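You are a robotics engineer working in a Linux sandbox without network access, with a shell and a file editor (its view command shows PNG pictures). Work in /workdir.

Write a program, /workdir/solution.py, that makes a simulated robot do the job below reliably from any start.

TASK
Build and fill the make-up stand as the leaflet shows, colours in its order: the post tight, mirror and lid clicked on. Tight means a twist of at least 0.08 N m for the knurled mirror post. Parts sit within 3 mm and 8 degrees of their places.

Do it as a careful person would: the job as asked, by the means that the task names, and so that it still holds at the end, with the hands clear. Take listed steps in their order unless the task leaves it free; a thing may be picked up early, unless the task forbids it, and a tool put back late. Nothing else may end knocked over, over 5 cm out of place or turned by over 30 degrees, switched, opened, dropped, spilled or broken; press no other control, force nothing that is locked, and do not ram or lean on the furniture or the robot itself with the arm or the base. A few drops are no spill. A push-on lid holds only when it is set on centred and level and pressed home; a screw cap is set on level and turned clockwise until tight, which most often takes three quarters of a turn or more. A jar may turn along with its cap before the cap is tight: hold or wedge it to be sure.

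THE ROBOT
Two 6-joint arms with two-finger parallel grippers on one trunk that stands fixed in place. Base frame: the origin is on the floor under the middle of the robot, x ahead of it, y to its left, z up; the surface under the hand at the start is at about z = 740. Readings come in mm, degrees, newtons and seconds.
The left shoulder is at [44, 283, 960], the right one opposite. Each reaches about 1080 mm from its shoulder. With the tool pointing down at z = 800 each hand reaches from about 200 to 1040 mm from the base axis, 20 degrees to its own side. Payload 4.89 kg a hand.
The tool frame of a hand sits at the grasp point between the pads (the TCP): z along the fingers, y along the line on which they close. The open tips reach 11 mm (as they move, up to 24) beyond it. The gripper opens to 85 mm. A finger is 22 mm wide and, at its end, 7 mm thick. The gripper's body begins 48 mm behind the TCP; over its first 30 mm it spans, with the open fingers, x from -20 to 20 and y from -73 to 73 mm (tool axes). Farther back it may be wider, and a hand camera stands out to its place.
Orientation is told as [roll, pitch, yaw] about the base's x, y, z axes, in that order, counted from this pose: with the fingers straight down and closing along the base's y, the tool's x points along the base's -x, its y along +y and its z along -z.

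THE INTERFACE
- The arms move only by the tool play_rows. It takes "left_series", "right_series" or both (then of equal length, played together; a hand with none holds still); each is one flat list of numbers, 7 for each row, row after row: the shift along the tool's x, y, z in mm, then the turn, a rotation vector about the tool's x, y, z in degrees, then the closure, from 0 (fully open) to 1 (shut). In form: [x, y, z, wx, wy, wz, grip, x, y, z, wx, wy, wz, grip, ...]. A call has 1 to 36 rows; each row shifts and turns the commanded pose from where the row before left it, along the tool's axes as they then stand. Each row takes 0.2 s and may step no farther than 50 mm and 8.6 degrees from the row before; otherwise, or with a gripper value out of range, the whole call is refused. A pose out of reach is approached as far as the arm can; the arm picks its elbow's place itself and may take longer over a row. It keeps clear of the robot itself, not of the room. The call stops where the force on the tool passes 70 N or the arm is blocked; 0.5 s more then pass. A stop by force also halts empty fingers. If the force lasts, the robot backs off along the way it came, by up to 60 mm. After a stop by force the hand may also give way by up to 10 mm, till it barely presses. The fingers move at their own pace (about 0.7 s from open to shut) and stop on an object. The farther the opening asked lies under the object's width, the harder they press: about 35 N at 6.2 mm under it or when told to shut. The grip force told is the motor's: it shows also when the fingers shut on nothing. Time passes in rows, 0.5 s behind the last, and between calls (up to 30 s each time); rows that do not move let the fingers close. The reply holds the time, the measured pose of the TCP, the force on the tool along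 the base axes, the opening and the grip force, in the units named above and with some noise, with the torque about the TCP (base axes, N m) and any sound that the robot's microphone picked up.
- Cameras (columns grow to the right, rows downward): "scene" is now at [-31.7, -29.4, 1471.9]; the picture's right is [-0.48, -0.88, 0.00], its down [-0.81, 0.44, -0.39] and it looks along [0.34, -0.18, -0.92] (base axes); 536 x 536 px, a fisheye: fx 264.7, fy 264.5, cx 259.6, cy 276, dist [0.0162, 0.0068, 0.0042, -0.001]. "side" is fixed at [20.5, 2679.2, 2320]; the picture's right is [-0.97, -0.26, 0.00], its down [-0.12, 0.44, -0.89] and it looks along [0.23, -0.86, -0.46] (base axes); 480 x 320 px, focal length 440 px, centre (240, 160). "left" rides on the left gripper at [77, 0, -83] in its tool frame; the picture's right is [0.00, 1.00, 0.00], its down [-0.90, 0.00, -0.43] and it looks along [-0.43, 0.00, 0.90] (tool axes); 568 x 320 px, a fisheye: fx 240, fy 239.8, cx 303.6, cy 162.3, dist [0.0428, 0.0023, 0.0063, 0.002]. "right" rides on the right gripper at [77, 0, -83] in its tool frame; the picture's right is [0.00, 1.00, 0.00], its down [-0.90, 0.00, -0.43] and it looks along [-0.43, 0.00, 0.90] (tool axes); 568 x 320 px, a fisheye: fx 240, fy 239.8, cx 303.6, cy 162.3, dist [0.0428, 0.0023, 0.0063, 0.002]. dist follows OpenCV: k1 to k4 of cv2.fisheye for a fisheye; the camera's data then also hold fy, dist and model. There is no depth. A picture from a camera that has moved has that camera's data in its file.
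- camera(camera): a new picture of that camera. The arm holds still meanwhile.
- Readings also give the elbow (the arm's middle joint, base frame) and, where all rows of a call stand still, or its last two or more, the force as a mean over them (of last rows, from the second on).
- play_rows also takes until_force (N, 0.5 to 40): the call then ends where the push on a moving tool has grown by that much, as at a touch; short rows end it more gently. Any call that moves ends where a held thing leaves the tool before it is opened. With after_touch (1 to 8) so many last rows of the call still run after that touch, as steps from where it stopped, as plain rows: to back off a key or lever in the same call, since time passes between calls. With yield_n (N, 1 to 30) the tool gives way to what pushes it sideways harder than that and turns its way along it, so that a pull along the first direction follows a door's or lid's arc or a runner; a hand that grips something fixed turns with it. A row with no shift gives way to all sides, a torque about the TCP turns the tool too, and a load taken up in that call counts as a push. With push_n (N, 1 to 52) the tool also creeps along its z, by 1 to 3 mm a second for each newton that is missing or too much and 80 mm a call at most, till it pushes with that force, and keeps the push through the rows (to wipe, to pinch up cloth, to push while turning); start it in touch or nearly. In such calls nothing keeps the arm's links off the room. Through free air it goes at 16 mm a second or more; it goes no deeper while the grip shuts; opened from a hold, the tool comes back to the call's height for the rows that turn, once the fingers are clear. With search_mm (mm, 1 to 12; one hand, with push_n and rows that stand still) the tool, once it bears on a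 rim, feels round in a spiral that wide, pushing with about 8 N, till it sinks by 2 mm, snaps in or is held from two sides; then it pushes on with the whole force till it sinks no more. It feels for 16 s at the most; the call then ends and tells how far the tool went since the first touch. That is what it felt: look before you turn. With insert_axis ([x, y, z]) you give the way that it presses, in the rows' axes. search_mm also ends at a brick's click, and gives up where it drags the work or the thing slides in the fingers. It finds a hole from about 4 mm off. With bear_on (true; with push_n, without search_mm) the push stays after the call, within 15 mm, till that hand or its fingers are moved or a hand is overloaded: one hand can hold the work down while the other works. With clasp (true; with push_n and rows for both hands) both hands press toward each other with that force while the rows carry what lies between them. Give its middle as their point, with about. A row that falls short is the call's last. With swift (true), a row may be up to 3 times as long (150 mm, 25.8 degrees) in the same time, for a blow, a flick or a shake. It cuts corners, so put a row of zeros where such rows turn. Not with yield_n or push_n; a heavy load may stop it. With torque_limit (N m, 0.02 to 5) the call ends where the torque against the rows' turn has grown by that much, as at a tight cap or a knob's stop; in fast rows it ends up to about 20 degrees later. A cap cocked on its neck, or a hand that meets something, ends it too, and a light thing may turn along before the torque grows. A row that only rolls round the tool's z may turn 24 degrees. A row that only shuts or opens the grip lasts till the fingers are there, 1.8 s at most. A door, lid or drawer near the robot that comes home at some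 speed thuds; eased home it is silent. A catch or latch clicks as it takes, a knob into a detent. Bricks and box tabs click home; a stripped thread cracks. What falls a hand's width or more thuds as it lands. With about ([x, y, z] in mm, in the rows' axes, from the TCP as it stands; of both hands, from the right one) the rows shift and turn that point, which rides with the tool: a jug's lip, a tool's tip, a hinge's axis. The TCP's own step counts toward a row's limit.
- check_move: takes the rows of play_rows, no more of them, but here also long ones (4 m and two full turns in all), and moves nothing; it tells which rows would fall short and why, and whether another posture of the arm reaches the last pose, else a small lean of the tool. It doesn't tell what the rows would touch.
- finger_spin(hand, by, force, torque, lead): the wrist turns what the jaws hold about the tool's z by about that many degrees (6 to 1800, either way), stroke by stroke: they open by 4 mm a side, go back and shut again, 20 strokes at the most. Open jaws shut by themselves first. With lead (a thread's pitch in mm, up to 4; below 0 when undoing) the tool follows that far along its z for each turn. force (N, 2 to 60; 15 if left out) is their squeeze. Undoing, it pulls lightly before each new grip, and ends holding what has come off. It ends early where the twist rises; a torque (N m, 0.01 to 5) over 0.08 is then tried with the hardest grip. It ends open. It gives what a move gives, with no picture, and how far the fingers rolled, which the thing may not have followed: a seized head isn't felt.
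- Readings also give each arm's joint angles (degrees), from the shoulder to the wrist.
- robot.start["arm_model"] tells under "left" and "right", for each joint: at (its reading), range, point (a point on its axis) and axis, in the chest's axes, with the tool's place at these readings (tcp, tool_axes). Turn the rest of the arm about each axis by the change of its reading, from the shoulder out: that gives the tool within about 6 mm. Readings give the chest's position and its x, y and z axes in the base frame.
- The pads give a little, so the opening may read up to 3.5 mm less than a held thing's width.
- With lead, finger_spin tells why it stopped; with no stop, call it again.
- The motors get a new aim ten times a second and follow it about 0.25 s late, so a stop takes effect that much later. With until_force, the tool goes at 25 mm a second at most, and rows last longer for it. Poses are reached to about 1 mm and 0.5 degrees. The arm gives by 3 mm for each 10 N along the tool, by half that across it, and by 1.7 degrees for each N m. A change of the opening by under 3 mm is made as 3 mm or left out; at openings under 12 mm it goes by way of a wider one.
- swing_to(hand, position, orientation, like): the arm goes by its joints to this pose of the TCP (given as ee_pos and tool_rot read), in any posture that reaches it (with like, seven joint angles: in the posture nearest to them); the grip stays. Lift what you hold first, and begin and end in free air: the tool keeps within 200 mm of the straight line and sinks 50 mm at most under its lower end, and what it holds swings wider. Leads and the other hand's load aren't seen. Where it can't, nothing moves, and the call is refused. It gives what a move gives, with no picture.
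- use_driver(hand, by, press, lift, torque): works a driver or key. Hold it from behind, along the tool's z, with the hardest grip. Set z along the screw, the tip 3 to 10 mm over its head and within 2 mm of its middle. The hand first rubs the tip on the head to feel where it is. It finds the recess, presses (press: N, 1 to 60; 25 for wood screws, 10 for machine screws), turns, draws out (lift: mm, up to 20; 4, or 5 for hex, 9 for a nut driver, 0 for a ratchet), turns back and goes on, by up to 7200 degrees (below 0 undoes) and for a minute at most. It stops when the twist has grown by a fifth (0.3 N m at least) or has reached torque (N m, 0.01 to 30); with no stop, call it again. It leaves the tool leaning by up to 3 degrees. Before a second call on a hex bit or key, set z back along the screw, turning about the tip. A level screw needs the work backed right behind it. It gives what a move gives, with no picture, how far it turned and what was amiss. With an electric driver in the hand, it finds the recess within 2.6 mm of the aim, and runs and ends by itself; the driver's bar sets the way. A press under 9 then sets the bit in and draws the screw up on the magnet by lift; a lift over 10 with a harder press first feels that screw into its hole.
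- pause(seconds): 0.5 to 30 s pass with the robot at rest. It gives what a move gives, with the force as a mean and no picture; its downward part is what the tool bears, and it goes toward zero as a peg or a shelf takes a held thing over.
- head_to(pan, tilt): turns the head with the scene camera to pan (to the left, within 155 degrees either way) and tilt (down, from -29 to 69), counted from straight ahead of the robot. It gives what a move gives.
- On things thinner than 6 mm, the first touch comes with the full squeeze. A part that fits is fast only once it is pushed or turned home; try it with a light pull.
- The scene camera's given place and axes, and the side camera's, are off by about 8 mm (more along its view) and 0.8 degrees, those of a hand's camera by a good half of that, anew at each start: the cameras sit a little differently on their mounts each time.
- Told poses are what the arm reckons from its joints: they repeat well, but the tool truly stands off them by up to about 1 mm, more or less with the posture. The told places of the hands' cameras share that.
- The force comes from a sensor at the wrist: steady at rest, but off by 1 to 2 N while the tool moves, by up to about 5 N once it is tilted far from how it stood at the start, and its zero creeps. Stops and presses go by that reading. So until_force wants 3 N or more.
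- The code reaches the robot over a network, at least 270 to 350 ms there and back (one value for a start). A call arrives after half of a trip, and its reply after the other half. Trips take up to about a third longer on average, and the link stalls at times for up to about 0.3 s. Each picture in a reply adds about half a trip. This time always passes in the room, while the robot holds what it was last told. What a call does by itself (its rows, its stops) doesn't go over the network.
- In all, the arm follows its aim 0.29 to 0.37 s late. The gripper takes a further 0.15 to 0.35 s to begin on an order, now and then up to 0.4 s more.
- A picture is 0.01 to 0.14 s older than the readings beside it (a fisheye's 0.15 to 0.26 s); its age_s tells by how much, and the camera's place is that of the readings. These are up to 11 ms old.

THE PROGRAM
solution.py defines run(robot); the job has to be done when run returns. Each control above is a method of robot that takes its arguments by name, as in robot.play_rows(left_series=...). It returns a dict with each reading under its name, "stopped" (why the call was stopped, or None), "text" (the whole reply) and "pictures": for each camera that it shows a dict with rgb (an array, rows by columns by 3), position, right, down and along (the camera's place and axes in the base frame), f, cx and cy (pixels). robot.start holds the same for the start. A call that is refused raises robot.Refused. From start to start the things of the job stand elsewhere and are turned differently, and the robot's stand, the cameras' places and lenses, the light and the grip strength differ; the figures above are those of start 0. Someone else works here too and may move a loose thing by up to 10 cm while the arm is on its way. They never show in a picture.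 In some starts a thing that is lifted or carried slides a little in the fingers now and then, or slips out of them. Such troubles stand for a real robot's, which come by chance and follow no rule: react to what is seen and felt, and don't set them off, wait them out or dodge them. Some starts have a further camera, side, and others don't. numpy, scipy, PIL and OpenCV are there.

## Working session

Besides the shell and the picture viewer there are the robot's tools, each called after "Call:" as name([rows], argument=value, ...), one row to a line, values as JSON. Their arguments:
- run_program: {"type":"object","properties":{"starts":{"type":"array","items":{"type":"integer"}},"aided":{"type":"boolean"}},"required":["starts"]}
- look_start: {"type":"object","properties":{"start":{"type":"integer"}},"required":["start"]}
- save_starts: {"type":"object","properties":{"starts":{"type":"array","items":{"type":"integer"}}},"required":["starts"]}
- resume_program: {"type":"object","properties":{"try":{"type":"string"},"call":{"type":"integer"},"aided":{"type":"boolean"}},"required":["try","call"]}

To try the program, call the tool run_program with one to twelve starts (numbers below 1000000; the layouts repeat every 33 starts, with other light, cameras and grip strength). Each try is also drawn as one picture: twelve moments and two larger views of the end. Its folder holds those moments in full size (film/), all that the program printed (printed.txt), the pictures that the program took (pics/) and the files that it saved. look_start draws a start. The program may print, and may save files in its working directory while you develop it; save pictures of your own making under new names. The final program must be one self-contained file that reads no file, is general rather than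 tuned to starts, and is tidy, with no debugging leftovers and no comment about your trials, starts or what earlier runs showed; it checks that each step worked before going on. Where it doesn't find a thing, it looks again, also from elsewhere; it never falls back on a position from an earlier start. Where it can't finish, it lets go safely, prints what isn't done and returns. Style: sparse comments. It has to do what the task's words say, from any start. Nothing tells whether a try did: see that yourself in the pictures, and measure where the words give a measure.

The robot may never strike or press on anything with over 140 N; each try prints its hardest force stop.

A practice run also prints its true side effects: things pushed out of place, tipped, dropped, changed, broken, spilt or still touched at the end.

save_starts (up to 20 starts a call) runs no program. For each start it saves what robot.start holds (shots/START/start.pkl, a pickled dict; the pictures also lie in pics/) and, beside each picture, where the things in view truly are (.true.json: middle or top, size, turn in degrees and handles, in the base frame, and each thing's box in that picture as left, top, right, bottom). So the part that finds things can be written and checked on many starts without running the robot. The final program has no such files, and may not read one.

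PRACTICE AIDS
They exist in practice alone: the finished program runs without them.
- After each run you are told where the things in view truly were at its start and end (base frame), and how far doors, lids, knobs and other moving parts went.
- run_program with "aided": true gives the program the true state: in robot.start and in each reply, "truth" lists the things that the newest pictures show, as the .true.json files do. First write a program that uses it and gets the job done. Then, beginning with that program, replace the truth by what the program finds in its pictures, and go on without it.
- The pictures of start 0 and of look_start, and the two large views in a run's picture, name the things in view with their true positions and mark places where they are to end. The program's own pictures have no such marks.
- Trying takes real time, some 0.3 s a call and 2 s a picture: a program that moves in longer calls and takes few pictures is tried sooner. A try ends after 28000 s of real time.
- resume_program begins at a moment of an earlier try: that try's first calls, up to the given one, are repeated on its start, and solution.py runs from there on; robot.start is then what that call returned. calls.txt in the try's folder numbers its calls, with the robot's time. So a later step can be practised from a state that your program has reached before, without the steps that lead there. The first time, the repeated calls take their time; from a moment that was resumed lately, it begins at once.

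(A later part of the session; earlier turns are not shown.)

```bash
cd /workdir; cat src/a_geom.py src/b_view.py
```

```text
"""Builds and fills the bamboo make-up stand. Lengths are in mm, angles in degrees, poses are 4x4 matrices."""
import collections
import contextlib
import functools
import itertools

import cv2
import numpy as np
from scipy.ndimage import maximum_filter1d
from scipy.spatial import cKDTree
from scipy.spatial.distance import cdist
from scipy.spatial.transform import Rotation

TABLE = 740.0
X, Y, Z = np.eye(3)
DOWN = np.diag([-1.0, 1.0, -1.0])
SIDES = {"left": 1, "right": -1}
RANDOM = np.random.default_rng(0)


np.set_printoptions(precision=2, suppress=True, linewidth=200, legacy="1.25")  #D
def log(*words):  #D
    with open("log.txt", "a") as f: print(*words, file=f)  #D
  #D
  #D
KEPT = []  #D
def keep(view, arm, truth=None):  #D
    import pickle  #D
    KEPT.append(dict(truth=truth, held=arm.held and (arm.held.name, arm.held.taken_from), carriers={a.name: b.name for a, b in arm.world.carrier.items()}, side=arm.side, jpg=cv2.imencode(".jpg", view.raw, [1, 97])[1], told=view.told, mount=view.mount.copy(), tool=view.hand.at, width=arm.width, things={n: t.at for n, t in arm.world.things.items()}, lens=(view.focal, view.middle, view.dist)))  #D
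    with open("looks.pkl", "ab") as f: pickle.dump(KEPT.pop(), f)  #D
    KEPT.append(0); log("  look", len(KEPT) - 1, arm.side, arm.reading["time_s"], view.hand.at[:3, 3])  #D
class Trouble(Exception):
    """A step did not work out; the job looks again and retries, as often as its patience allows."""
    patience = 8


class NoWay(Trouble):
    """A pose can't be reached."""


class Missing(Trouble):
    """A thing is nowhere to be seen."""
    patience = 3


class Moved(Trouble):
    """A thing is not where it was."""


# ---------------------------------------------------------------- geometry

def rot(vector):
    return Rotation.from_rotvec(np.radians(vector)).as_matrix()


def turn_of(matrix):
    return np.degrees(Rotation.from_matrix(matrix).as_rotvec())


def pose(position=(0, 0, 0), axes=np.eye(3)):
    result = np.zeros(np.broadcast_shapes(np.shape(position)[:-1], np.shape(axes)[:-2]) + (4, 4))
    result[..., :3, :3], result[..., :3, 3], result[..., 3, 3] = axes, position, 1
    return result


def apply(frame, points):
    return np.asarray(points, float) @ np.swapaxes(frame[..., :3, :3], -1, -2) + (
        frame[..., None, :3, 3] if frame.ndim > 2 else frame[:3, 3])


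def shifted(frame, by):
    return pose(frame[..., :3, 3] + by, frame[..., :3, :3])


def standing(x, y, yaw=0.0, z=TABLE):
    return pose((x, y, z), rot(yaw * Z))


def yaw_of(frame):
    return np.degrees(np.arctan2(frame[1, 0], frame[0, 0]))


def angle(a, b):
    return np.degrees(np.arccos(np.clip(np.sum(a * b, -1), -1, 1)))


def norm(vectors):
    return np.sqrt(np.einsum("...i,...i", vectors, vectors))


def unit(vectors):
    return vectors / (norm(vectors)[..., None] + 1e-12)


def between(a, b, step, turn_step):
    """Poses that lead evenly from a (left out) to b."""
    shift, turn = b[:3, 3] - a[:3, 3], turn_of(a[:3, :3].T @ b[:3, :3])
    count = int(max(1, np.ceil(norm(shift) / step), np.ceil(norm(turn) / turn_step)))
    share = np.arange(1, count + 1)[:, None] / count
    return pose(a[:3, 3] + share * shift, a[:3, :3] @ rot(share * turn))


def through(start, poses, step, turn_step):
    return np.concatenate([between(a, b, step, turn_step) for a, b in zip([start, *poses], poses)])


def batched(function, values, size):
    """Applies a function to an array a part at a time, which keeps the memory in use small."""
    return np.concatenate([function(values[i:i + size]) for i in range(0, len(values), size)] or [[]])


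inv = np.linalg.inv


# ---------------------------------------------------------------- shapes

# Each colour in shadow, in plain light and at its brightest, relative to the table top.
PALETTE = {
    "table": ((0.5, 0.5, 0.5), (0.9, 0.9, 0.9), (1.15, 1.15, 1.15)),
    "white": ((0.6, 0.55, 0.51), (1.0, 0.98, 0.95), (1.2, 1.18, 1.18)),
    "black": ((0, 0, 0), (0.14, 0.135, 0.13), (0.3, 0.29, 0.29)),
    "bamboo": ((0.36, 0.24, 0.08), (0.85, 0.635, 0.33), (1.06, 0.88, 0.54)),
    "walnut": ((0.3, 0.18, 0.07), (0.6, 0.39, 0.2), (0.83, 0.6, 0.34)),
    "ebony": ((0.04, 0.01, 0.005), (0.21, 0.1, 0.035), (0.45, 0.28, 0.18)),
    "ebony, lit": ((0.28, 0.15, 0.06), (0.42, 0.24, 0.12), (0.58, 0.39, 0.29)),
    "brass": ((0.28, 0.17, 0.01), (0.58, 0.4, 0.06), (1.0, 0.83, 0.36)),
    "brass, near wood": ((0.25, 0.1, 0.005), (0.5, 0.28, 0.015), (0.8, 0.55, 0.08)),
    "teal": ((0.09, 0.17, 0.14), (0.34, 0.54, 0.48), (0.59, 0.86, 0.81)),
    "red": ((0.28, 0.025, 0.025), (0.63, 0.08, 0.09), (0.95, 0.12, 0.14)),
    "orange": ((0.42, 0.14, 0.03), (0.82, 0.33, 0.06), (1.14, 0.58, 0.1)),
    "pink": ((0.44, 0.19, 0.25), (0.87, 0.46, 0.58), (1.17, 0.75, 0.93)),
    "purple": ((0.12, 0.05, 0.17), (0.31, 0.145, 0.43), (0.52, 0.27, 0.71)),
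    "glass": ((0, 0, 0), (0.75, 0.75, 0.75), (1.2, 1.2, 1.2))}
COLOURS, SHADES = [*PALETTE, "cut"], np.array(list(PALETTE.values()))
TINTS = SHADES[:, 1]


def box(colour, x, y, z, round_axis=None, soft=False):
    """Each span is a pair of limits, or a half width about zero. Soft edges don't show in pictures."""
    spans = np.array([(-s, s) if np.isscalar(s) else s for s in (x, y, z)], float)
    radial = np.zeros(3) if round_axis is None else 1 - np.eye(3)[round_axis]
    return COLOURS.index(colour), spans.mean(1), np.abs(np.diff(spans)[:, 0]) / 2, radial, soft


def rod(colour, radius, z, x=0.0, y=0.0):
    return box(colour, (x - radius, x + radius), (y - radius, y + radius), z, 2)


class Shape:
    """Boxes and cylinders, less those of the colour "cut"."""

    def __init__(self, *solids):
        self.solids = solids
        self.colour, self.mid, self.half, self.radial, self.soft = map(np.array, zip(*solids))
        self.cut = self.colour == COLOURS.index("cut")
        self.round = self.radial.any(1)
        self.radius = (self.half * self.radial).max(1)
        self.low, self.high = (self.mid - self.half)[~self.cut].min(0), (self.mid + self.half)[~self.cut].max(0)
        self.centre, self.size = (self.low + self.high) / 2, norm(self.high - self.low) / 2

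    def gaps(self, points):
        local = points[..., None, :] - self.mid
        over = np.abs(local) - self.half
        ring = (norm(local * self.radial) - self.radius)[..., None]
        over = np.where(self.radial > 0, ring, over)
        outside = np.sqrt((np.maximum(over, 0) ** 2 * (1 - self.radial / 2)).sum(-1))
        return outside + np.minimum(over.max(-1), 0)

    def distance(self, points):
        def nearest(gaps):
            return np.maximum(gaps[:, ~self.cut].min(1), -gaps[:, self.cut].min(1, initial=1e9))
        return batched(lambda part: nearest(self.gaps(part)), points.reshape(-1, 3), 10000).reshape(points.shape[:-1])

    def colour_at(self, points):
        return self.colour[~self.cut][self.gaps(points)[..., ~self.cut].argmin(-1)]

    def cast(self, eye, rays):
        """Depth, surface normal and colour where each ray first meets the shape."""
        origin, slope = eye - self.mid, 1 / np.where(np.abs(rays) < 1e-9, 1e-9, rays).T[:, None]
        middle, spread = -origin.T[..., None] * slope, self.half.T[..., None] * np.abs(slope)
        if self.round.any():
            a, b = self.radial @ rays.T ** 2 + 1e-12, origin * self.radial @ rays.T
            square = b * b - a * ((origin ** 2 * self.radial).sum(1) - self.radius ** 2)[:, None]
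            middle = np.where(self.radial.T[..., None], -b / a, middle)
            spread = np.where(self.radial.T[..., None], np.sign(square) * np.sqrt(np.abs(square)) / a, spread)
        enter, leave = middle - spread, middle + spread
        near, far = enter.max(0), leave.min(0)
        depth = np.where(self.cut[:, None], far, near)
        solid = (near < far) & (depth > 0)
        if self.cut.any():
            within = (near[:, None] < depth + 1e-4) & (far[:, None] > depth + 1e-4)
            solid &= within[~self.cut].any(0) & ~within[self.cut].any(0)
        depth = np.where(solid, depth, np.inf)
        ray, first = np.arange(len(rays)), depth.argmin(0)
        depth, cut = depth[first, ray], self.cut[first]
        face = np.where(cut, leave[:, first, ray].argmin(0), enter[:, first, ray].argmax(0))
        axes = np.where(self.radial[first, face][:, None], self.radial[first], np.eye(3)[face])
        normal = unit((origin[first] + rays * np.minimum(depth, 1e4)[:, None]) * axes)
        return depth, np.where(cut[:, None], -normal, normal), self.colour[np.where(cut, 0, first)]

    def edges(self):
        """Points along the sharp edges, and the edges' directions."""
        points, tangents = [], []
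        for mid, half, radial, radius in itertools.compress(zip(self.mid, self.half, self.radial, self.radius), ~self.soft):
            for i in range(3):
                along, u, v = np.roll(np.eye(3), -i, 0)
                if not radius:
                    line = np.arange(0.8 - half[i], half[i] - 0.5, 1.2)[:, None] * along
                    for a, b in itertools.product((-1, 1), repeat=2):
                        points.append(mid + half * (a * u + b * v) + line)
                        tangents.append(np.tile(along, (len(line), 1)))
                elif not radial[i]:
                    phase = np.linspace(0, 2 * np.pi, int(5 * radius), endpoint=False)[:, None]
                    for a in (-1, 1):
                        points.append(mid + a * half * along + radius * (np.cos(phase) * u + np.sin(phase) * v))
                        tangents.append(np.cos(phase) * v - np.sin(phase) * u)
        points, tangents = np.vstack(points), np.vstack(tangents)
        keep = np.abs(self.distance(points)) < 0.05
        return points[keep], tangents[keep]

    def outline(self, eye):
        """The sharp edges and the cylinders' flanks as seen from a point."""
        points, tangents = [self.edges[0]], [self.edges[1]]
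        for i in np.flatnonzero(self.round & ~self.cut):
            along, to_eye, radius = 1 - self.radial[i], (eye - self.mid[i]) * self.radial[i], self.radius[i]
            cosine = radius / max(norm(to_eye), 1e-6)
            if cosine < 0.8:
                line = np.arange(0.8 - self.half[i] @ along, self.half[i] @ along - 0.5, 1.2)[:, None] * along
                for sine in np.sqrt(1 - cosine ** 2) * np.array([-1, 1]):
                    points.append(self.mid[i] + line + radius * (
                        cosine * unit(to_eye) + sine * np.cross(along, unit(to_eye))))
                    tangents.append(np.tile(along, (len(line), 1)))
        return np.vstack(points), np.vstack(tangents)

    def uncut(self):
        return Shape(*itertools.compress(self.solids, ~self.cut))

    @functools.cache
    def skin(self, step):
        """Points about a step apart on the outer faces, with their normals."""
        points, normals = [], []
        for i in np.flatnonzero(~self.cut):
            half, radial = self.half[i], self.radial[i]
            grid = np.stack(np.meshgrid(*[np.linspace(-1, 1, int(np.ceil(2 * h / step)) + 1) for h in half]), -1)
            grid = grid[np.abs(grid).max(-1) == 1]
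            normal = np.trunc(grid)
            if self.round[i]:
                ring = unit(grid * radial) * np.abs(grid * radial).max(1, keepdims=True)
                grid, normal = grid * (1 - radial) + ring, normal * (1 - radial) + ring * (norm(ring) > 0.999)[:, None]
            points.append(self.mid[i] + grid * half)
            normals.append(unit(normal))
        points, normals = np.vstack(points), np.vstack(normals)
        keep = self.distance(points + 0.3 * normals) > 0.1
        keep &= self.distance(points) < 0.05
        return points[keep], normals[keep]


PLATE, FRAME_DEPTH, FRAME_Y, STUD_Y, RING_Y = 14.0, 16.0, -30.0, 50.0, 40.0
COLUMNS, ROWS = (-54, -18, 18, 54), {"polish": FRAME_Y + 18, "lipstick": FRAME_Y - 18}
PLAN, PLAN_SCALE = Shape(box("bamboo", 63.5, (13, 81), (-0.2, 0))), 127 / 280
LEAFLET, CARTON = Shape(box("glass", (-340, 90), (0, 330), (-20, 0))), Shape(box("glass", (0, 150), 700, (0, 200)))
SHAPES = {
    "base": Shape(
        box("bamboo", 140, 75, (0, 12.3)), box("bamboo", 138, 73, (12, PLATE), soft=True),
        box("bamboo", 77, (FRAME_Y - 41, FRAME_Y + 41), (PLATE, 29.7)), box("cut", 70, (FRAME_Y - 34, FRAME_Y + 34), (PLATE, 70)),
        box("cut", 73, (FRAME_Y - 2.5, FRAME_Y + 2.5), (PLATE, 70)),
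        *[box("cut", (x - 2.5, x + 2.5), (FRAME_Y - 37, FRAME_Y + 37), (PLATE, 70)) for x in (-36, 0, 36)],
        *[rod("bamboo", 28.5, (PLATE, 20.3), x, RING_Y) for x in (-108, 108)],
        *[rod("cut", 24.7, (PLATE, 60), x, RING_Y) for x in (-108, 108)], rod("brass", 4, (PLATE, 24), 0, STUD_Y)),
    "rack": Shape(
        box("walnut", 85, 85, (0, 8)), rod("walnut", 5, (8, 19), 55, -30),
        *[box("walnut", (x - 29, x + 29), (y + s * 2.5, y + s * 5.5), (8, 14))
          for x, y in ((0, 65), (-40, 20), (-40, -25), (-40, -68)) for s in (-1, 1)]),
    "long divider": Shape(box("ebony", 72.5, 2, (0, 30)), *[box("cut", (x - 2.5, x + 2.5), 2.02, (15, 31)) for x in (-36, 0, 36)]),
    "short divider": Shape(box("ebony", 36.5, 2, (0, 30)), box("cut", 2.5, 2.02, (-1, 15))),
    "post": Shape(rod("brass", 16, (0, 12)), rod("brass", 8.3, (12, 61)), rod("brass", 5, (61, 73))),
    "mirror": Shape(rod("brass", 9, (0, 19)), box("brass", 45, 5.7, (17, 107), 1), box("glass", 42, 5.8, (20, 104), 1, True)),
    "cup": Shape(rod("black", 23.9, (0, 85)), rod("cut", 22, (3, 120))),
    "pot": Shape(rod("teal", 24, (0, 55)), rod("cut", 22.3, (3, 90))),
    "lid": Shape(rod("bamboo", 21, (0, 5.5)), rod("bamboo", 24.2, (5.5, 10)), rod("bamboo", 8.7, (10, 24.8)))}
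HUES = ("red", "orange", "pink", "purple")
for hue in HUES:
    SHAPES[hue + " polish"] = Shape(rod(hue, 13.9, (0, 33.3)), rod(hue, 8.2, (33.3, 39)), rod("white", 8, (39, 71.5)),
                                    rod(hue, 5.6, (71.5, 72)))
    SHAPES[hue + " lipstick"] = Shape(rod("brass", 10.3, (0, 24.8)), rod(hue, 10.35, (24.8, 71)))


def tip_reach(width):
    """How far the finger tips stand beyond the TCP."""
    return np.sqrt(57 ** 2 - (width / 2 - 5.9) ** 2) - 32.7


@functools.cache
def hand_shape(width):
    tip, pad = tip_reach(width), width / 2
    solids = [box("black", 20, 36, (-78, -48)), rod("black", 40, (-140, -78)), box("black", (40, 98), 22, (-112, -88))]
    for s in (-1, 1):
        solids += [box("black", 11, (s * pad, s * (pad + 7)), (tip - 42, tip)),
                   box("black", 9, (s * (pad + 7), s * (pad + 12)), (tip - 42, tip - 9)),
                   box("black", 14, (s * (pad + 1), s * (pad + 32)), (tip - 58, tip - 40))]
        for share in (0.25, 0.6):
            inner, outer, z = pad + share * (8 - pad), pad + 38 + share * (32 - pad), tip - 52 - share * (tip + 32)
            solids.append(box("black", 19, (s * inner, s * outer), (z - 10, z + 10)))
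    return Shape(*solids)


class Thing:
    def __init__(self, name, shape, at=None):
        self.name, self.shape, self.at = name, shape, at
        self.last_seen = self.taken_from = None

    @property
    def centre(self):
        return apply(self.at, self.shape.centre)

    def distance(self, points):
        return self.shape.distance(apply(inv(self.at), points))


def cast(things, eye, rays):
    """Depth, normal, colour and thing number of what each ray meets; the table is number -1."""
    depth = np.where(rays[:, 2] < -1e-3, (TABLE - eye[2]) / np.minimum(rays[:, 2], -1e-3), 1e4)
    normal, colour, owner = np.tile(Z, (len(rays), 1)), np.zeros(len(rays), int), np.full(len(rays), -1)
    for i, thing in enumerate(things):
        to_centre, axes = thing.centre - eye, thing.at[:3, :3]
        near = np.flatnonzero(to_centre @ to_centre - np.maximum(rays @ to_centre, 0) ** 2 < thing.shape.size ** 2)
        if len(near):
            hit, facing, tint = thing.shape.cast((eye - thing.at[:3, 3]) @ axes, rays[near] @ axes)
            first = hit < depth[near]
            near = near[first]
            depth[near], normal[near], colour[near], owner[near] = hit[first], facing[first] @ axes.T, tint[first], i
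    return depth, normal, colour, owner


def clearance(points, radii, things, cap=25.0, table_factor=1):
    """For each set of points, its least distance from the table and the things."""
    least = np.minimum(table_factor * ((points[..., 2] - radii).min(-1) - TABLE), cap)
    sets, radii = np.repeat(np.arange(len(points)), len(radii)), np.tile(radii, len(points))
    points = points.reshape(-1, 3)
    for thing in things:
        half = np.abs(thing.at[:3, :3]) @ (thing.shape.high - thing.shape.low) / 2 + cap
        near = np.flatnonzero(np.abs(points[:, 1] - thing.centre[1]) < half[1] + radii)
        near = near[(np.abs(points[near] - thing.centre) < half + radii[near, None]).all(1)]
        np.minimum.at(least, sets[near], thing.distance(points[near]) - radii[near])
    return least


# ---------------------------------------------------------------- pictures

CONTRAST, RIDGE = np.array([[0.25, 0.25, 0.2], [1.2, -1.2, 0], [0, 1, -1]]).T, 0.1


class View:
    """One picture of a hand camera. The mount is that camera's correction, shared by all its views."""

    def __init__(self, picture, mount, tool, width):
        left, _, right = np.linalg.svd(np.array([picture[k] for k in ("right", "down", "along")], float).T)
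        self.told, self.mount = pose(picture["position"], left @ right), mount
        self.focal = np.array([picture["f"], picture.get("fy", picture["f"])])
        self.middle, self.dist = np.array([picture["cx"], picture["cy"]]), picture["dist"]
        self.hand = Thing("hand", hand_shape(round(width)), tool)
        self.raw = np.asarray(picture["rgb"])
        self.limit = np.array(self.raw.shape[1::-1]) - 1

    @property
    def camera(self):
        return self.told @ self.mount

    @property
    def eye(self):
        return self.camera[:3, 3]

    def bend(self, theta):
        square, k = theta * theta, self.dist
        return 1 + square * (k[0] + square * (k[1] + square * (k[2] + square * k[3])))

    def project(self, points, camera=None):
        camera = self.camera if camera is None else camera
        local = (points - camera[:3, 3]) @ camera[:3, :3]
        across = np.hypot(local[..., 0], local[..., 1]) + 1e-9
        theta = np.minimum(np.arctan2(across, local[..., 2]), 1.6)
        return self.middle + self.focal * local[..., :2] * (theta * self.bend(theta) / across)[..., None]

    def rays(self, pixels):
        flat = (pixels - self.middle) / self.focal
        theta = bent = norm(flat)
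        for _ in range(5):
            theta = bent / self.bend(theta)
        return np.concatenate([unit(flat) * np.sin(theta)[..., None], np.cos(theta)[..., None]], -1) @ self.camera[:3, :3].T

    def inside(self, pixels, margin=3):
        return ((pixels > margin) & (pixels < self.limit - margin)).all(-1) & (
            norm((pixels - self.middle) / self.focal) < 1.15)

    def grid(self, step):
        return np.stack(np.meshgrid(*[np.arange(0.0, n + 1, step) for n in self.limit]), -1)

    def image(self):
        """The picture divided by the table's colour."""
        pixels = self.grid(4).reshape(-1, 2)
        rays = self.rays(pixels)
        spots = self.eye + rays * ((TABLE - self.eye[2]) / np.minimum(rays[:, 2], -1e-3))[:, None]
        values = self.raw[::4, ::4].reshape(-1, 3).astype(np.float32)
        plain = (np.ptp(values, axis=1) < 0.22 * values.max(1)) & (values.min(1) > 60) & self.inside(pixels)
        on_table = plain & (np.abs(spots[:, 0] - 820) < 240) & (np.abs(spots[:, 1]) < 600)
        white = np.median(values[on_table if on_table.sum() > 100 else plain], 0) if plain.any() else 170
        return (self.raw / white).astype(np.float32)

    def likeness(self):
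        """For each colour and pixel, from 0 to 255: how well it suits, shaded or not, next to the best."""
        def traits(rgb):
            return rgb @ np.exp(2j * np.pi / 3 * np.arange(3)) / (rgb.max(-1) + 0.02), rgb.max(-1)
        (chroma, light), misfit = traits(self.image), []
        for chromas, lights in zip(*traits(SHADES)):
            expected, grey = np.interp(light, lights, chromas), abs(chromas[1]) < 0.2
            off = (chroma - expected) * np.conj(expected + 1e-6) / abs(expected + 1e-6)
            depth = off.real / (0.06 + 0.012 / (light + 0.02))
            hue = off.imag / ((0.02 + 0.005 / (light + 0.02)) * (1 + 1.3 * grey))
            shade = (light - lights[1]) / (np.where(light > lights[1], lights[2], lights[0]) - lights[1])
            misfit.append(4 * np.log1p(depth ** 2 / 4) + 6 * np.log1p(hue ** 2 / 6) + 2 * shade ** 2)
        misfit = np.array(misfit, np.float32)
        for name, variant in zip(PALETTE, misfit):
            plain = misfit[COLOURS.index(name.split(",")[0])]
            np.minimum(plain, variant, out=plain)
        misfit[-1] = least = np.minimum(misfit[:-1].min(0), 12)
        return (255 * np.exp((least - misfit) / 5)).astype(np.uint8)

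    def lines(self):
        """For each of eight headings and each pixel, from 0 to 1: how clearly a sharp edge runs through it."""
        image = cv2.GaussianBlur(np.sqrt(self.image + 0.02) @ CONTRAST, (0, 0), 0.8)
        slope, lines = cv2.Sobel(image, -1, 1, 0) + 1j * cv2.Sobel(image, -1, 0, 1), []
        for normal in np.exp(1j * np.pi / 8 * np.arange(8)):
            def moved(values, by):
                return cv2.warpAffine(values, np.array([[1, 0, by.real], [0, 1, by.imag]]), self.raw.shape[1::-1])
            turned = (slope / normal).astype(np.complex64)
            across = norm(sum(moved(turned.real.copy(), 1j * k * normal) for k in (-3, -1.5, 0, 1.5, 3))) / 5
            ridge = across - 0.7 * np.minimum(moved(across, 2.5 * normal), moved(across, -2.5 * normal))
            crest = across >= np.maximum(moved(across, normal), moved(across, -normal))
            lines.append(np.clip((ridge - 1.2 * norm(turned.imag)) / RIDGE, 0, 1) * (crest & ~self.hidden))
        return np.array(lines, np.float32)

    def cells(self, points):
        return np.moveaxis(np.clip(np.rint(self.project(points)), 0, self.limit).astype(int), -1, 0)

    def headings(self, points, tangents):
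        along = self.project(points + tangents) - self.project(points)
        return np.rint(np.arctan2(-along[..., 0], along[..., 1]) * 8 / np.pi).astype(int) % 8

    def hidden(self):
        grid = self.grid(3)
        owner = cast([self.hand], self.eye, self.rays(grid.reshape(-1, 2)))[3].reshape(grid.shape[:2])
        mask = ((owner == 0) | ~self.inside(grid)).astype(np.uint8)
        return cv2.dilate(cv2.resize(mask, self.raw.shape[1::-1]), np.ones((3, 3))) > 0

    def sample(self, pixels):
        grid = pixels.astype(np.float32).reshape(len(pixels), -1, 2)
        values = cv2.remap(self.image, grid, None, cv2.INTER_CUBIC, borderMode=cv2.BORDER_REPLICATE)
        return values.reshape(pixels.shape[:-1] + (3,))


def match_edges(view, thing, scene, reach):
    """Finds the thing's edges in a picture, up to reach pixels from where they are expected.

    Gives the points on the thing, the edges' normals in the picture, by how much they miss, how clearly they show,
    and the clarity at every half pixel across them."""
    eye, scene = view.eye, scene + [view.hand]
    points, tangents = thing.shape.outline(apply(inv(thing.at), eye))
    stride = max(1, int(norm(thing.centre - eye) * len(points) ** 0.5 / 2500))
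    points, tangents = apply(thing.at, points[::stride]), tangents[::stride] @ thing.at[:3, :3].T
    pixels = view.project(points)
    along = view.project(points + tangents) - pixels
    keep = view.inside(pixels) & (norm(along) * norm(points - eye) > 0.3 * view.focal[0])
    keep[keep] = cast(scene, eye, unit(points[keep] - eye))[0] > norm(points[keep] - eye) - 1.5
    points, pixels, along = points[keep], pixels[keep], unit(along[keep])
    across = along[:, ::-1] * [1, -1]
    sides = view.rays(pixels + np.array([-0.8, 0.8, -2.5, 2.5])[:, None, None] * across)
    depth, normal, colour, owner = (a.reshape(4, len(points), *a.shape[1:]) for a in cast(scene, eye, sides.reshape(-1, 3)))
    behind = depth[:2] > depth[1::-1] + 6
    shade = (0.72 + 0.28 * normal[:2, :, 2]) * np.where(behind & (colour[0] == colour[1]), 0.8, 1)
    expected = np.diff(TINTS[colour[:2]] * shade[..., None], axis=0)[0] @ CONTRAST
    nook = (colour[0] == colour[1]) & ~behind.any(0) & (depth[:2].mean(0) < norm(points - eye))
    keep = (norm(expected) > 0.035) & (owner != len(scene) - 1).all(0) & ~nook
    points, pixels, along, across, expected = (a[keep] for a in (points, pixels, along, across, expected))
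    if not len(points):
        return points, across, np.zeros(0), np.zeros(0), np.zeros((0, 4 * reach + 1))
    steps = np.arange(-reach - 1.5, reach + 1.6, 0.5)
    lines = pixels[:, None] + steps[:, None] * across[:, None]
    profile = sum(view.sample(lines + k * along[:, None]) for k in (-1, 0, 1)) @ CONTRAST / 3
    change = profile[:, 4:] - profile[:, :-4]
    slope = (change * unit(expected)[:, None]).sum(-1)
    if thing.name.endswith("divider") and abs(thing.at[2, 1]) > 0.4:  # its face may shine lighter than the shadows round it
        slope, expected = norm(change), np.full(expected.shape, 0.12)
    before, middle, after, steps = slope[:, :-2], slope[:, 1:-1], slope[:, 2:], steps[3:-3]
    clarity = np.clip(middle / (0.02 + 0.35 * norm(expected))[:, None], 0, 1.5) * (middle >= np.maximum(before, after))
    best = np.arange(len(points)), (clarity * np.exp(-(steps / reach) ** 2)).argmax(1)
    offset = steps[best[1]] + 0.25 * (after - before)[best] / np.maximum((2 * middle - before - after)[best], 1e-3)
    return points, across, np.clip(offset, -reach, reach), np.minimum(clarity[best], 1), np.minimum(clarity, 1)


def edge_slopes(view, points, across, frame):
    """How far the edges move in the picture for shifts along, and turns about, the frame's axes."""
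    rate = ((view.project(points[:, None] + 0.1 * np.eye(3)) - view.project(points)[:, None]) * across[:, None]).sum(-1) / 0.1
    return np.hstack([rate @ frame[:3, :3], np.radians(np.cross(points - frame[:3, 3], rate)) @ frame[:3, :3]])


def twist(frame, change):
    """The motion that shifts and turns by the six numbers of change along the frame's axes."""
    return frame @ pose(change[:3], rot(change[3:])) @ inv(frame)


FLAT = (30, 30, 0.001, 0.001, 0.001, 20)
NEARBY = (2, 2, 0.001, 0.001, 0.001, 2)
FREE = (10, 10, 10, 15, 15, 15)
SETTLED = (2, 2, 1.5, 2, 2, 2)
IN_HAND = (0.4, 1.5, 0.5, 0.3, 0.3, 0.5)


def fit(views, scene, groups, reaches=(5, 3, 2), mounts=()):
    """Moves each group (things, frame, slack along the frame's six axes), and the mounts, onto the pictures' edges."""
    slack = np.concatenate([group[2] for group in groups] + [(8, 8, 12, 1, 1, 1)] * len(mounts))
    total = np.zeros(len(slack))
    for reach in reaches:
        slopes, misses, weights = [], [], []
        for view, (i, (things, frame, _)) in itertools.product(views, enumerate(groups)):
            for thing in things:
                points, across, miss, clarity, _ = match_edges(view, thing, scene, reach)
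                slope = np.zeros((len(points), len(slack)))
                for j, axes, sign in [(i, frame, 1)] + [
                        (len(groups) + k, view.camera, -1) for k, mount in enumerate(mounts) if mount is view.mount]:
                    slope[:, 6 * j:6 * j + 6] = sign * edge_slopes(view, points, across, axes)
                slopes.append(slope)
                misses.append(miss)
                weights.append(clarity ** 2)
        slope, miss, weight = np.vstack(slopes), np.concatenate(misses), np.concatenate(weights)
        change = np.zeros(len(slack))
        for scale in reach * np.array([1, 0.6, 0.4, 0.3, 0.25, 0.25]):
            heavy = slope.T * (0.3 * weight / (1 + ((miss - slope @ change) / scale) ** 2) ** 2)
            change = np.linalg.solve(heavy @ slope + np.diag(slack ** -2.0), heavy @ miss - total / slack ** 2)
        total += change
        for (things, frame, _), part in zip(groups, change.reshape(-1, 6)):
            for thing in things:
                thing.at = twist(frame, part) @ thing.at
        for mount, part in zip(mounts, change.reshape(-1, 6)[len(groups):]):
            mount[:] = mount @ twist(np.eye(4), part)


def best_nudge(view, scene, things):
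    """Of all small moves over the table, the one that lays most of the things' edges on edges of the picture."""
    frame, span = pose(things[0].centre), np.arange(-14, 15)
    changes = np.stack(np.meshgrid(span, span, 0, 0, 0, 0.4 * span * (not is_round(things[0]))), -1).reshape(-1, 6)
    changes, votes, count = np.unique(changes, axis=0), 0, 0
    for thing in things:
        points, across, _, _, clarity = (a[::2] for a in match_edges(view, thing, scene, 36))
        index = np.rint(2 * edge_slopes(view, points, across, frame) @ changes.T).clip(-72, 72).astype(np.int16) + 72
        votes, count = votes + np.take_along_axis(maximum_filter1d(clarity, 5), index, 1).sum(0), count + len(points)
    return twist(frame, changes[np.argmax(votes - 0.008 * count * norm(changes))])


def support(views, scene, things):
    """The share of the things' edges that the pictures show where they are expected."""
    seen = []
    for view, thing in itertools.product(views, things):
        _, _, miss, clarity, _ = match_edges(view, thing, scene, 2)
        seen.append(clarity * np.exp(-(miss / 1.3) ** 2))
    seen = np.concatenate(seen)
    return seen.sum() / (len(seen) + 5)
```

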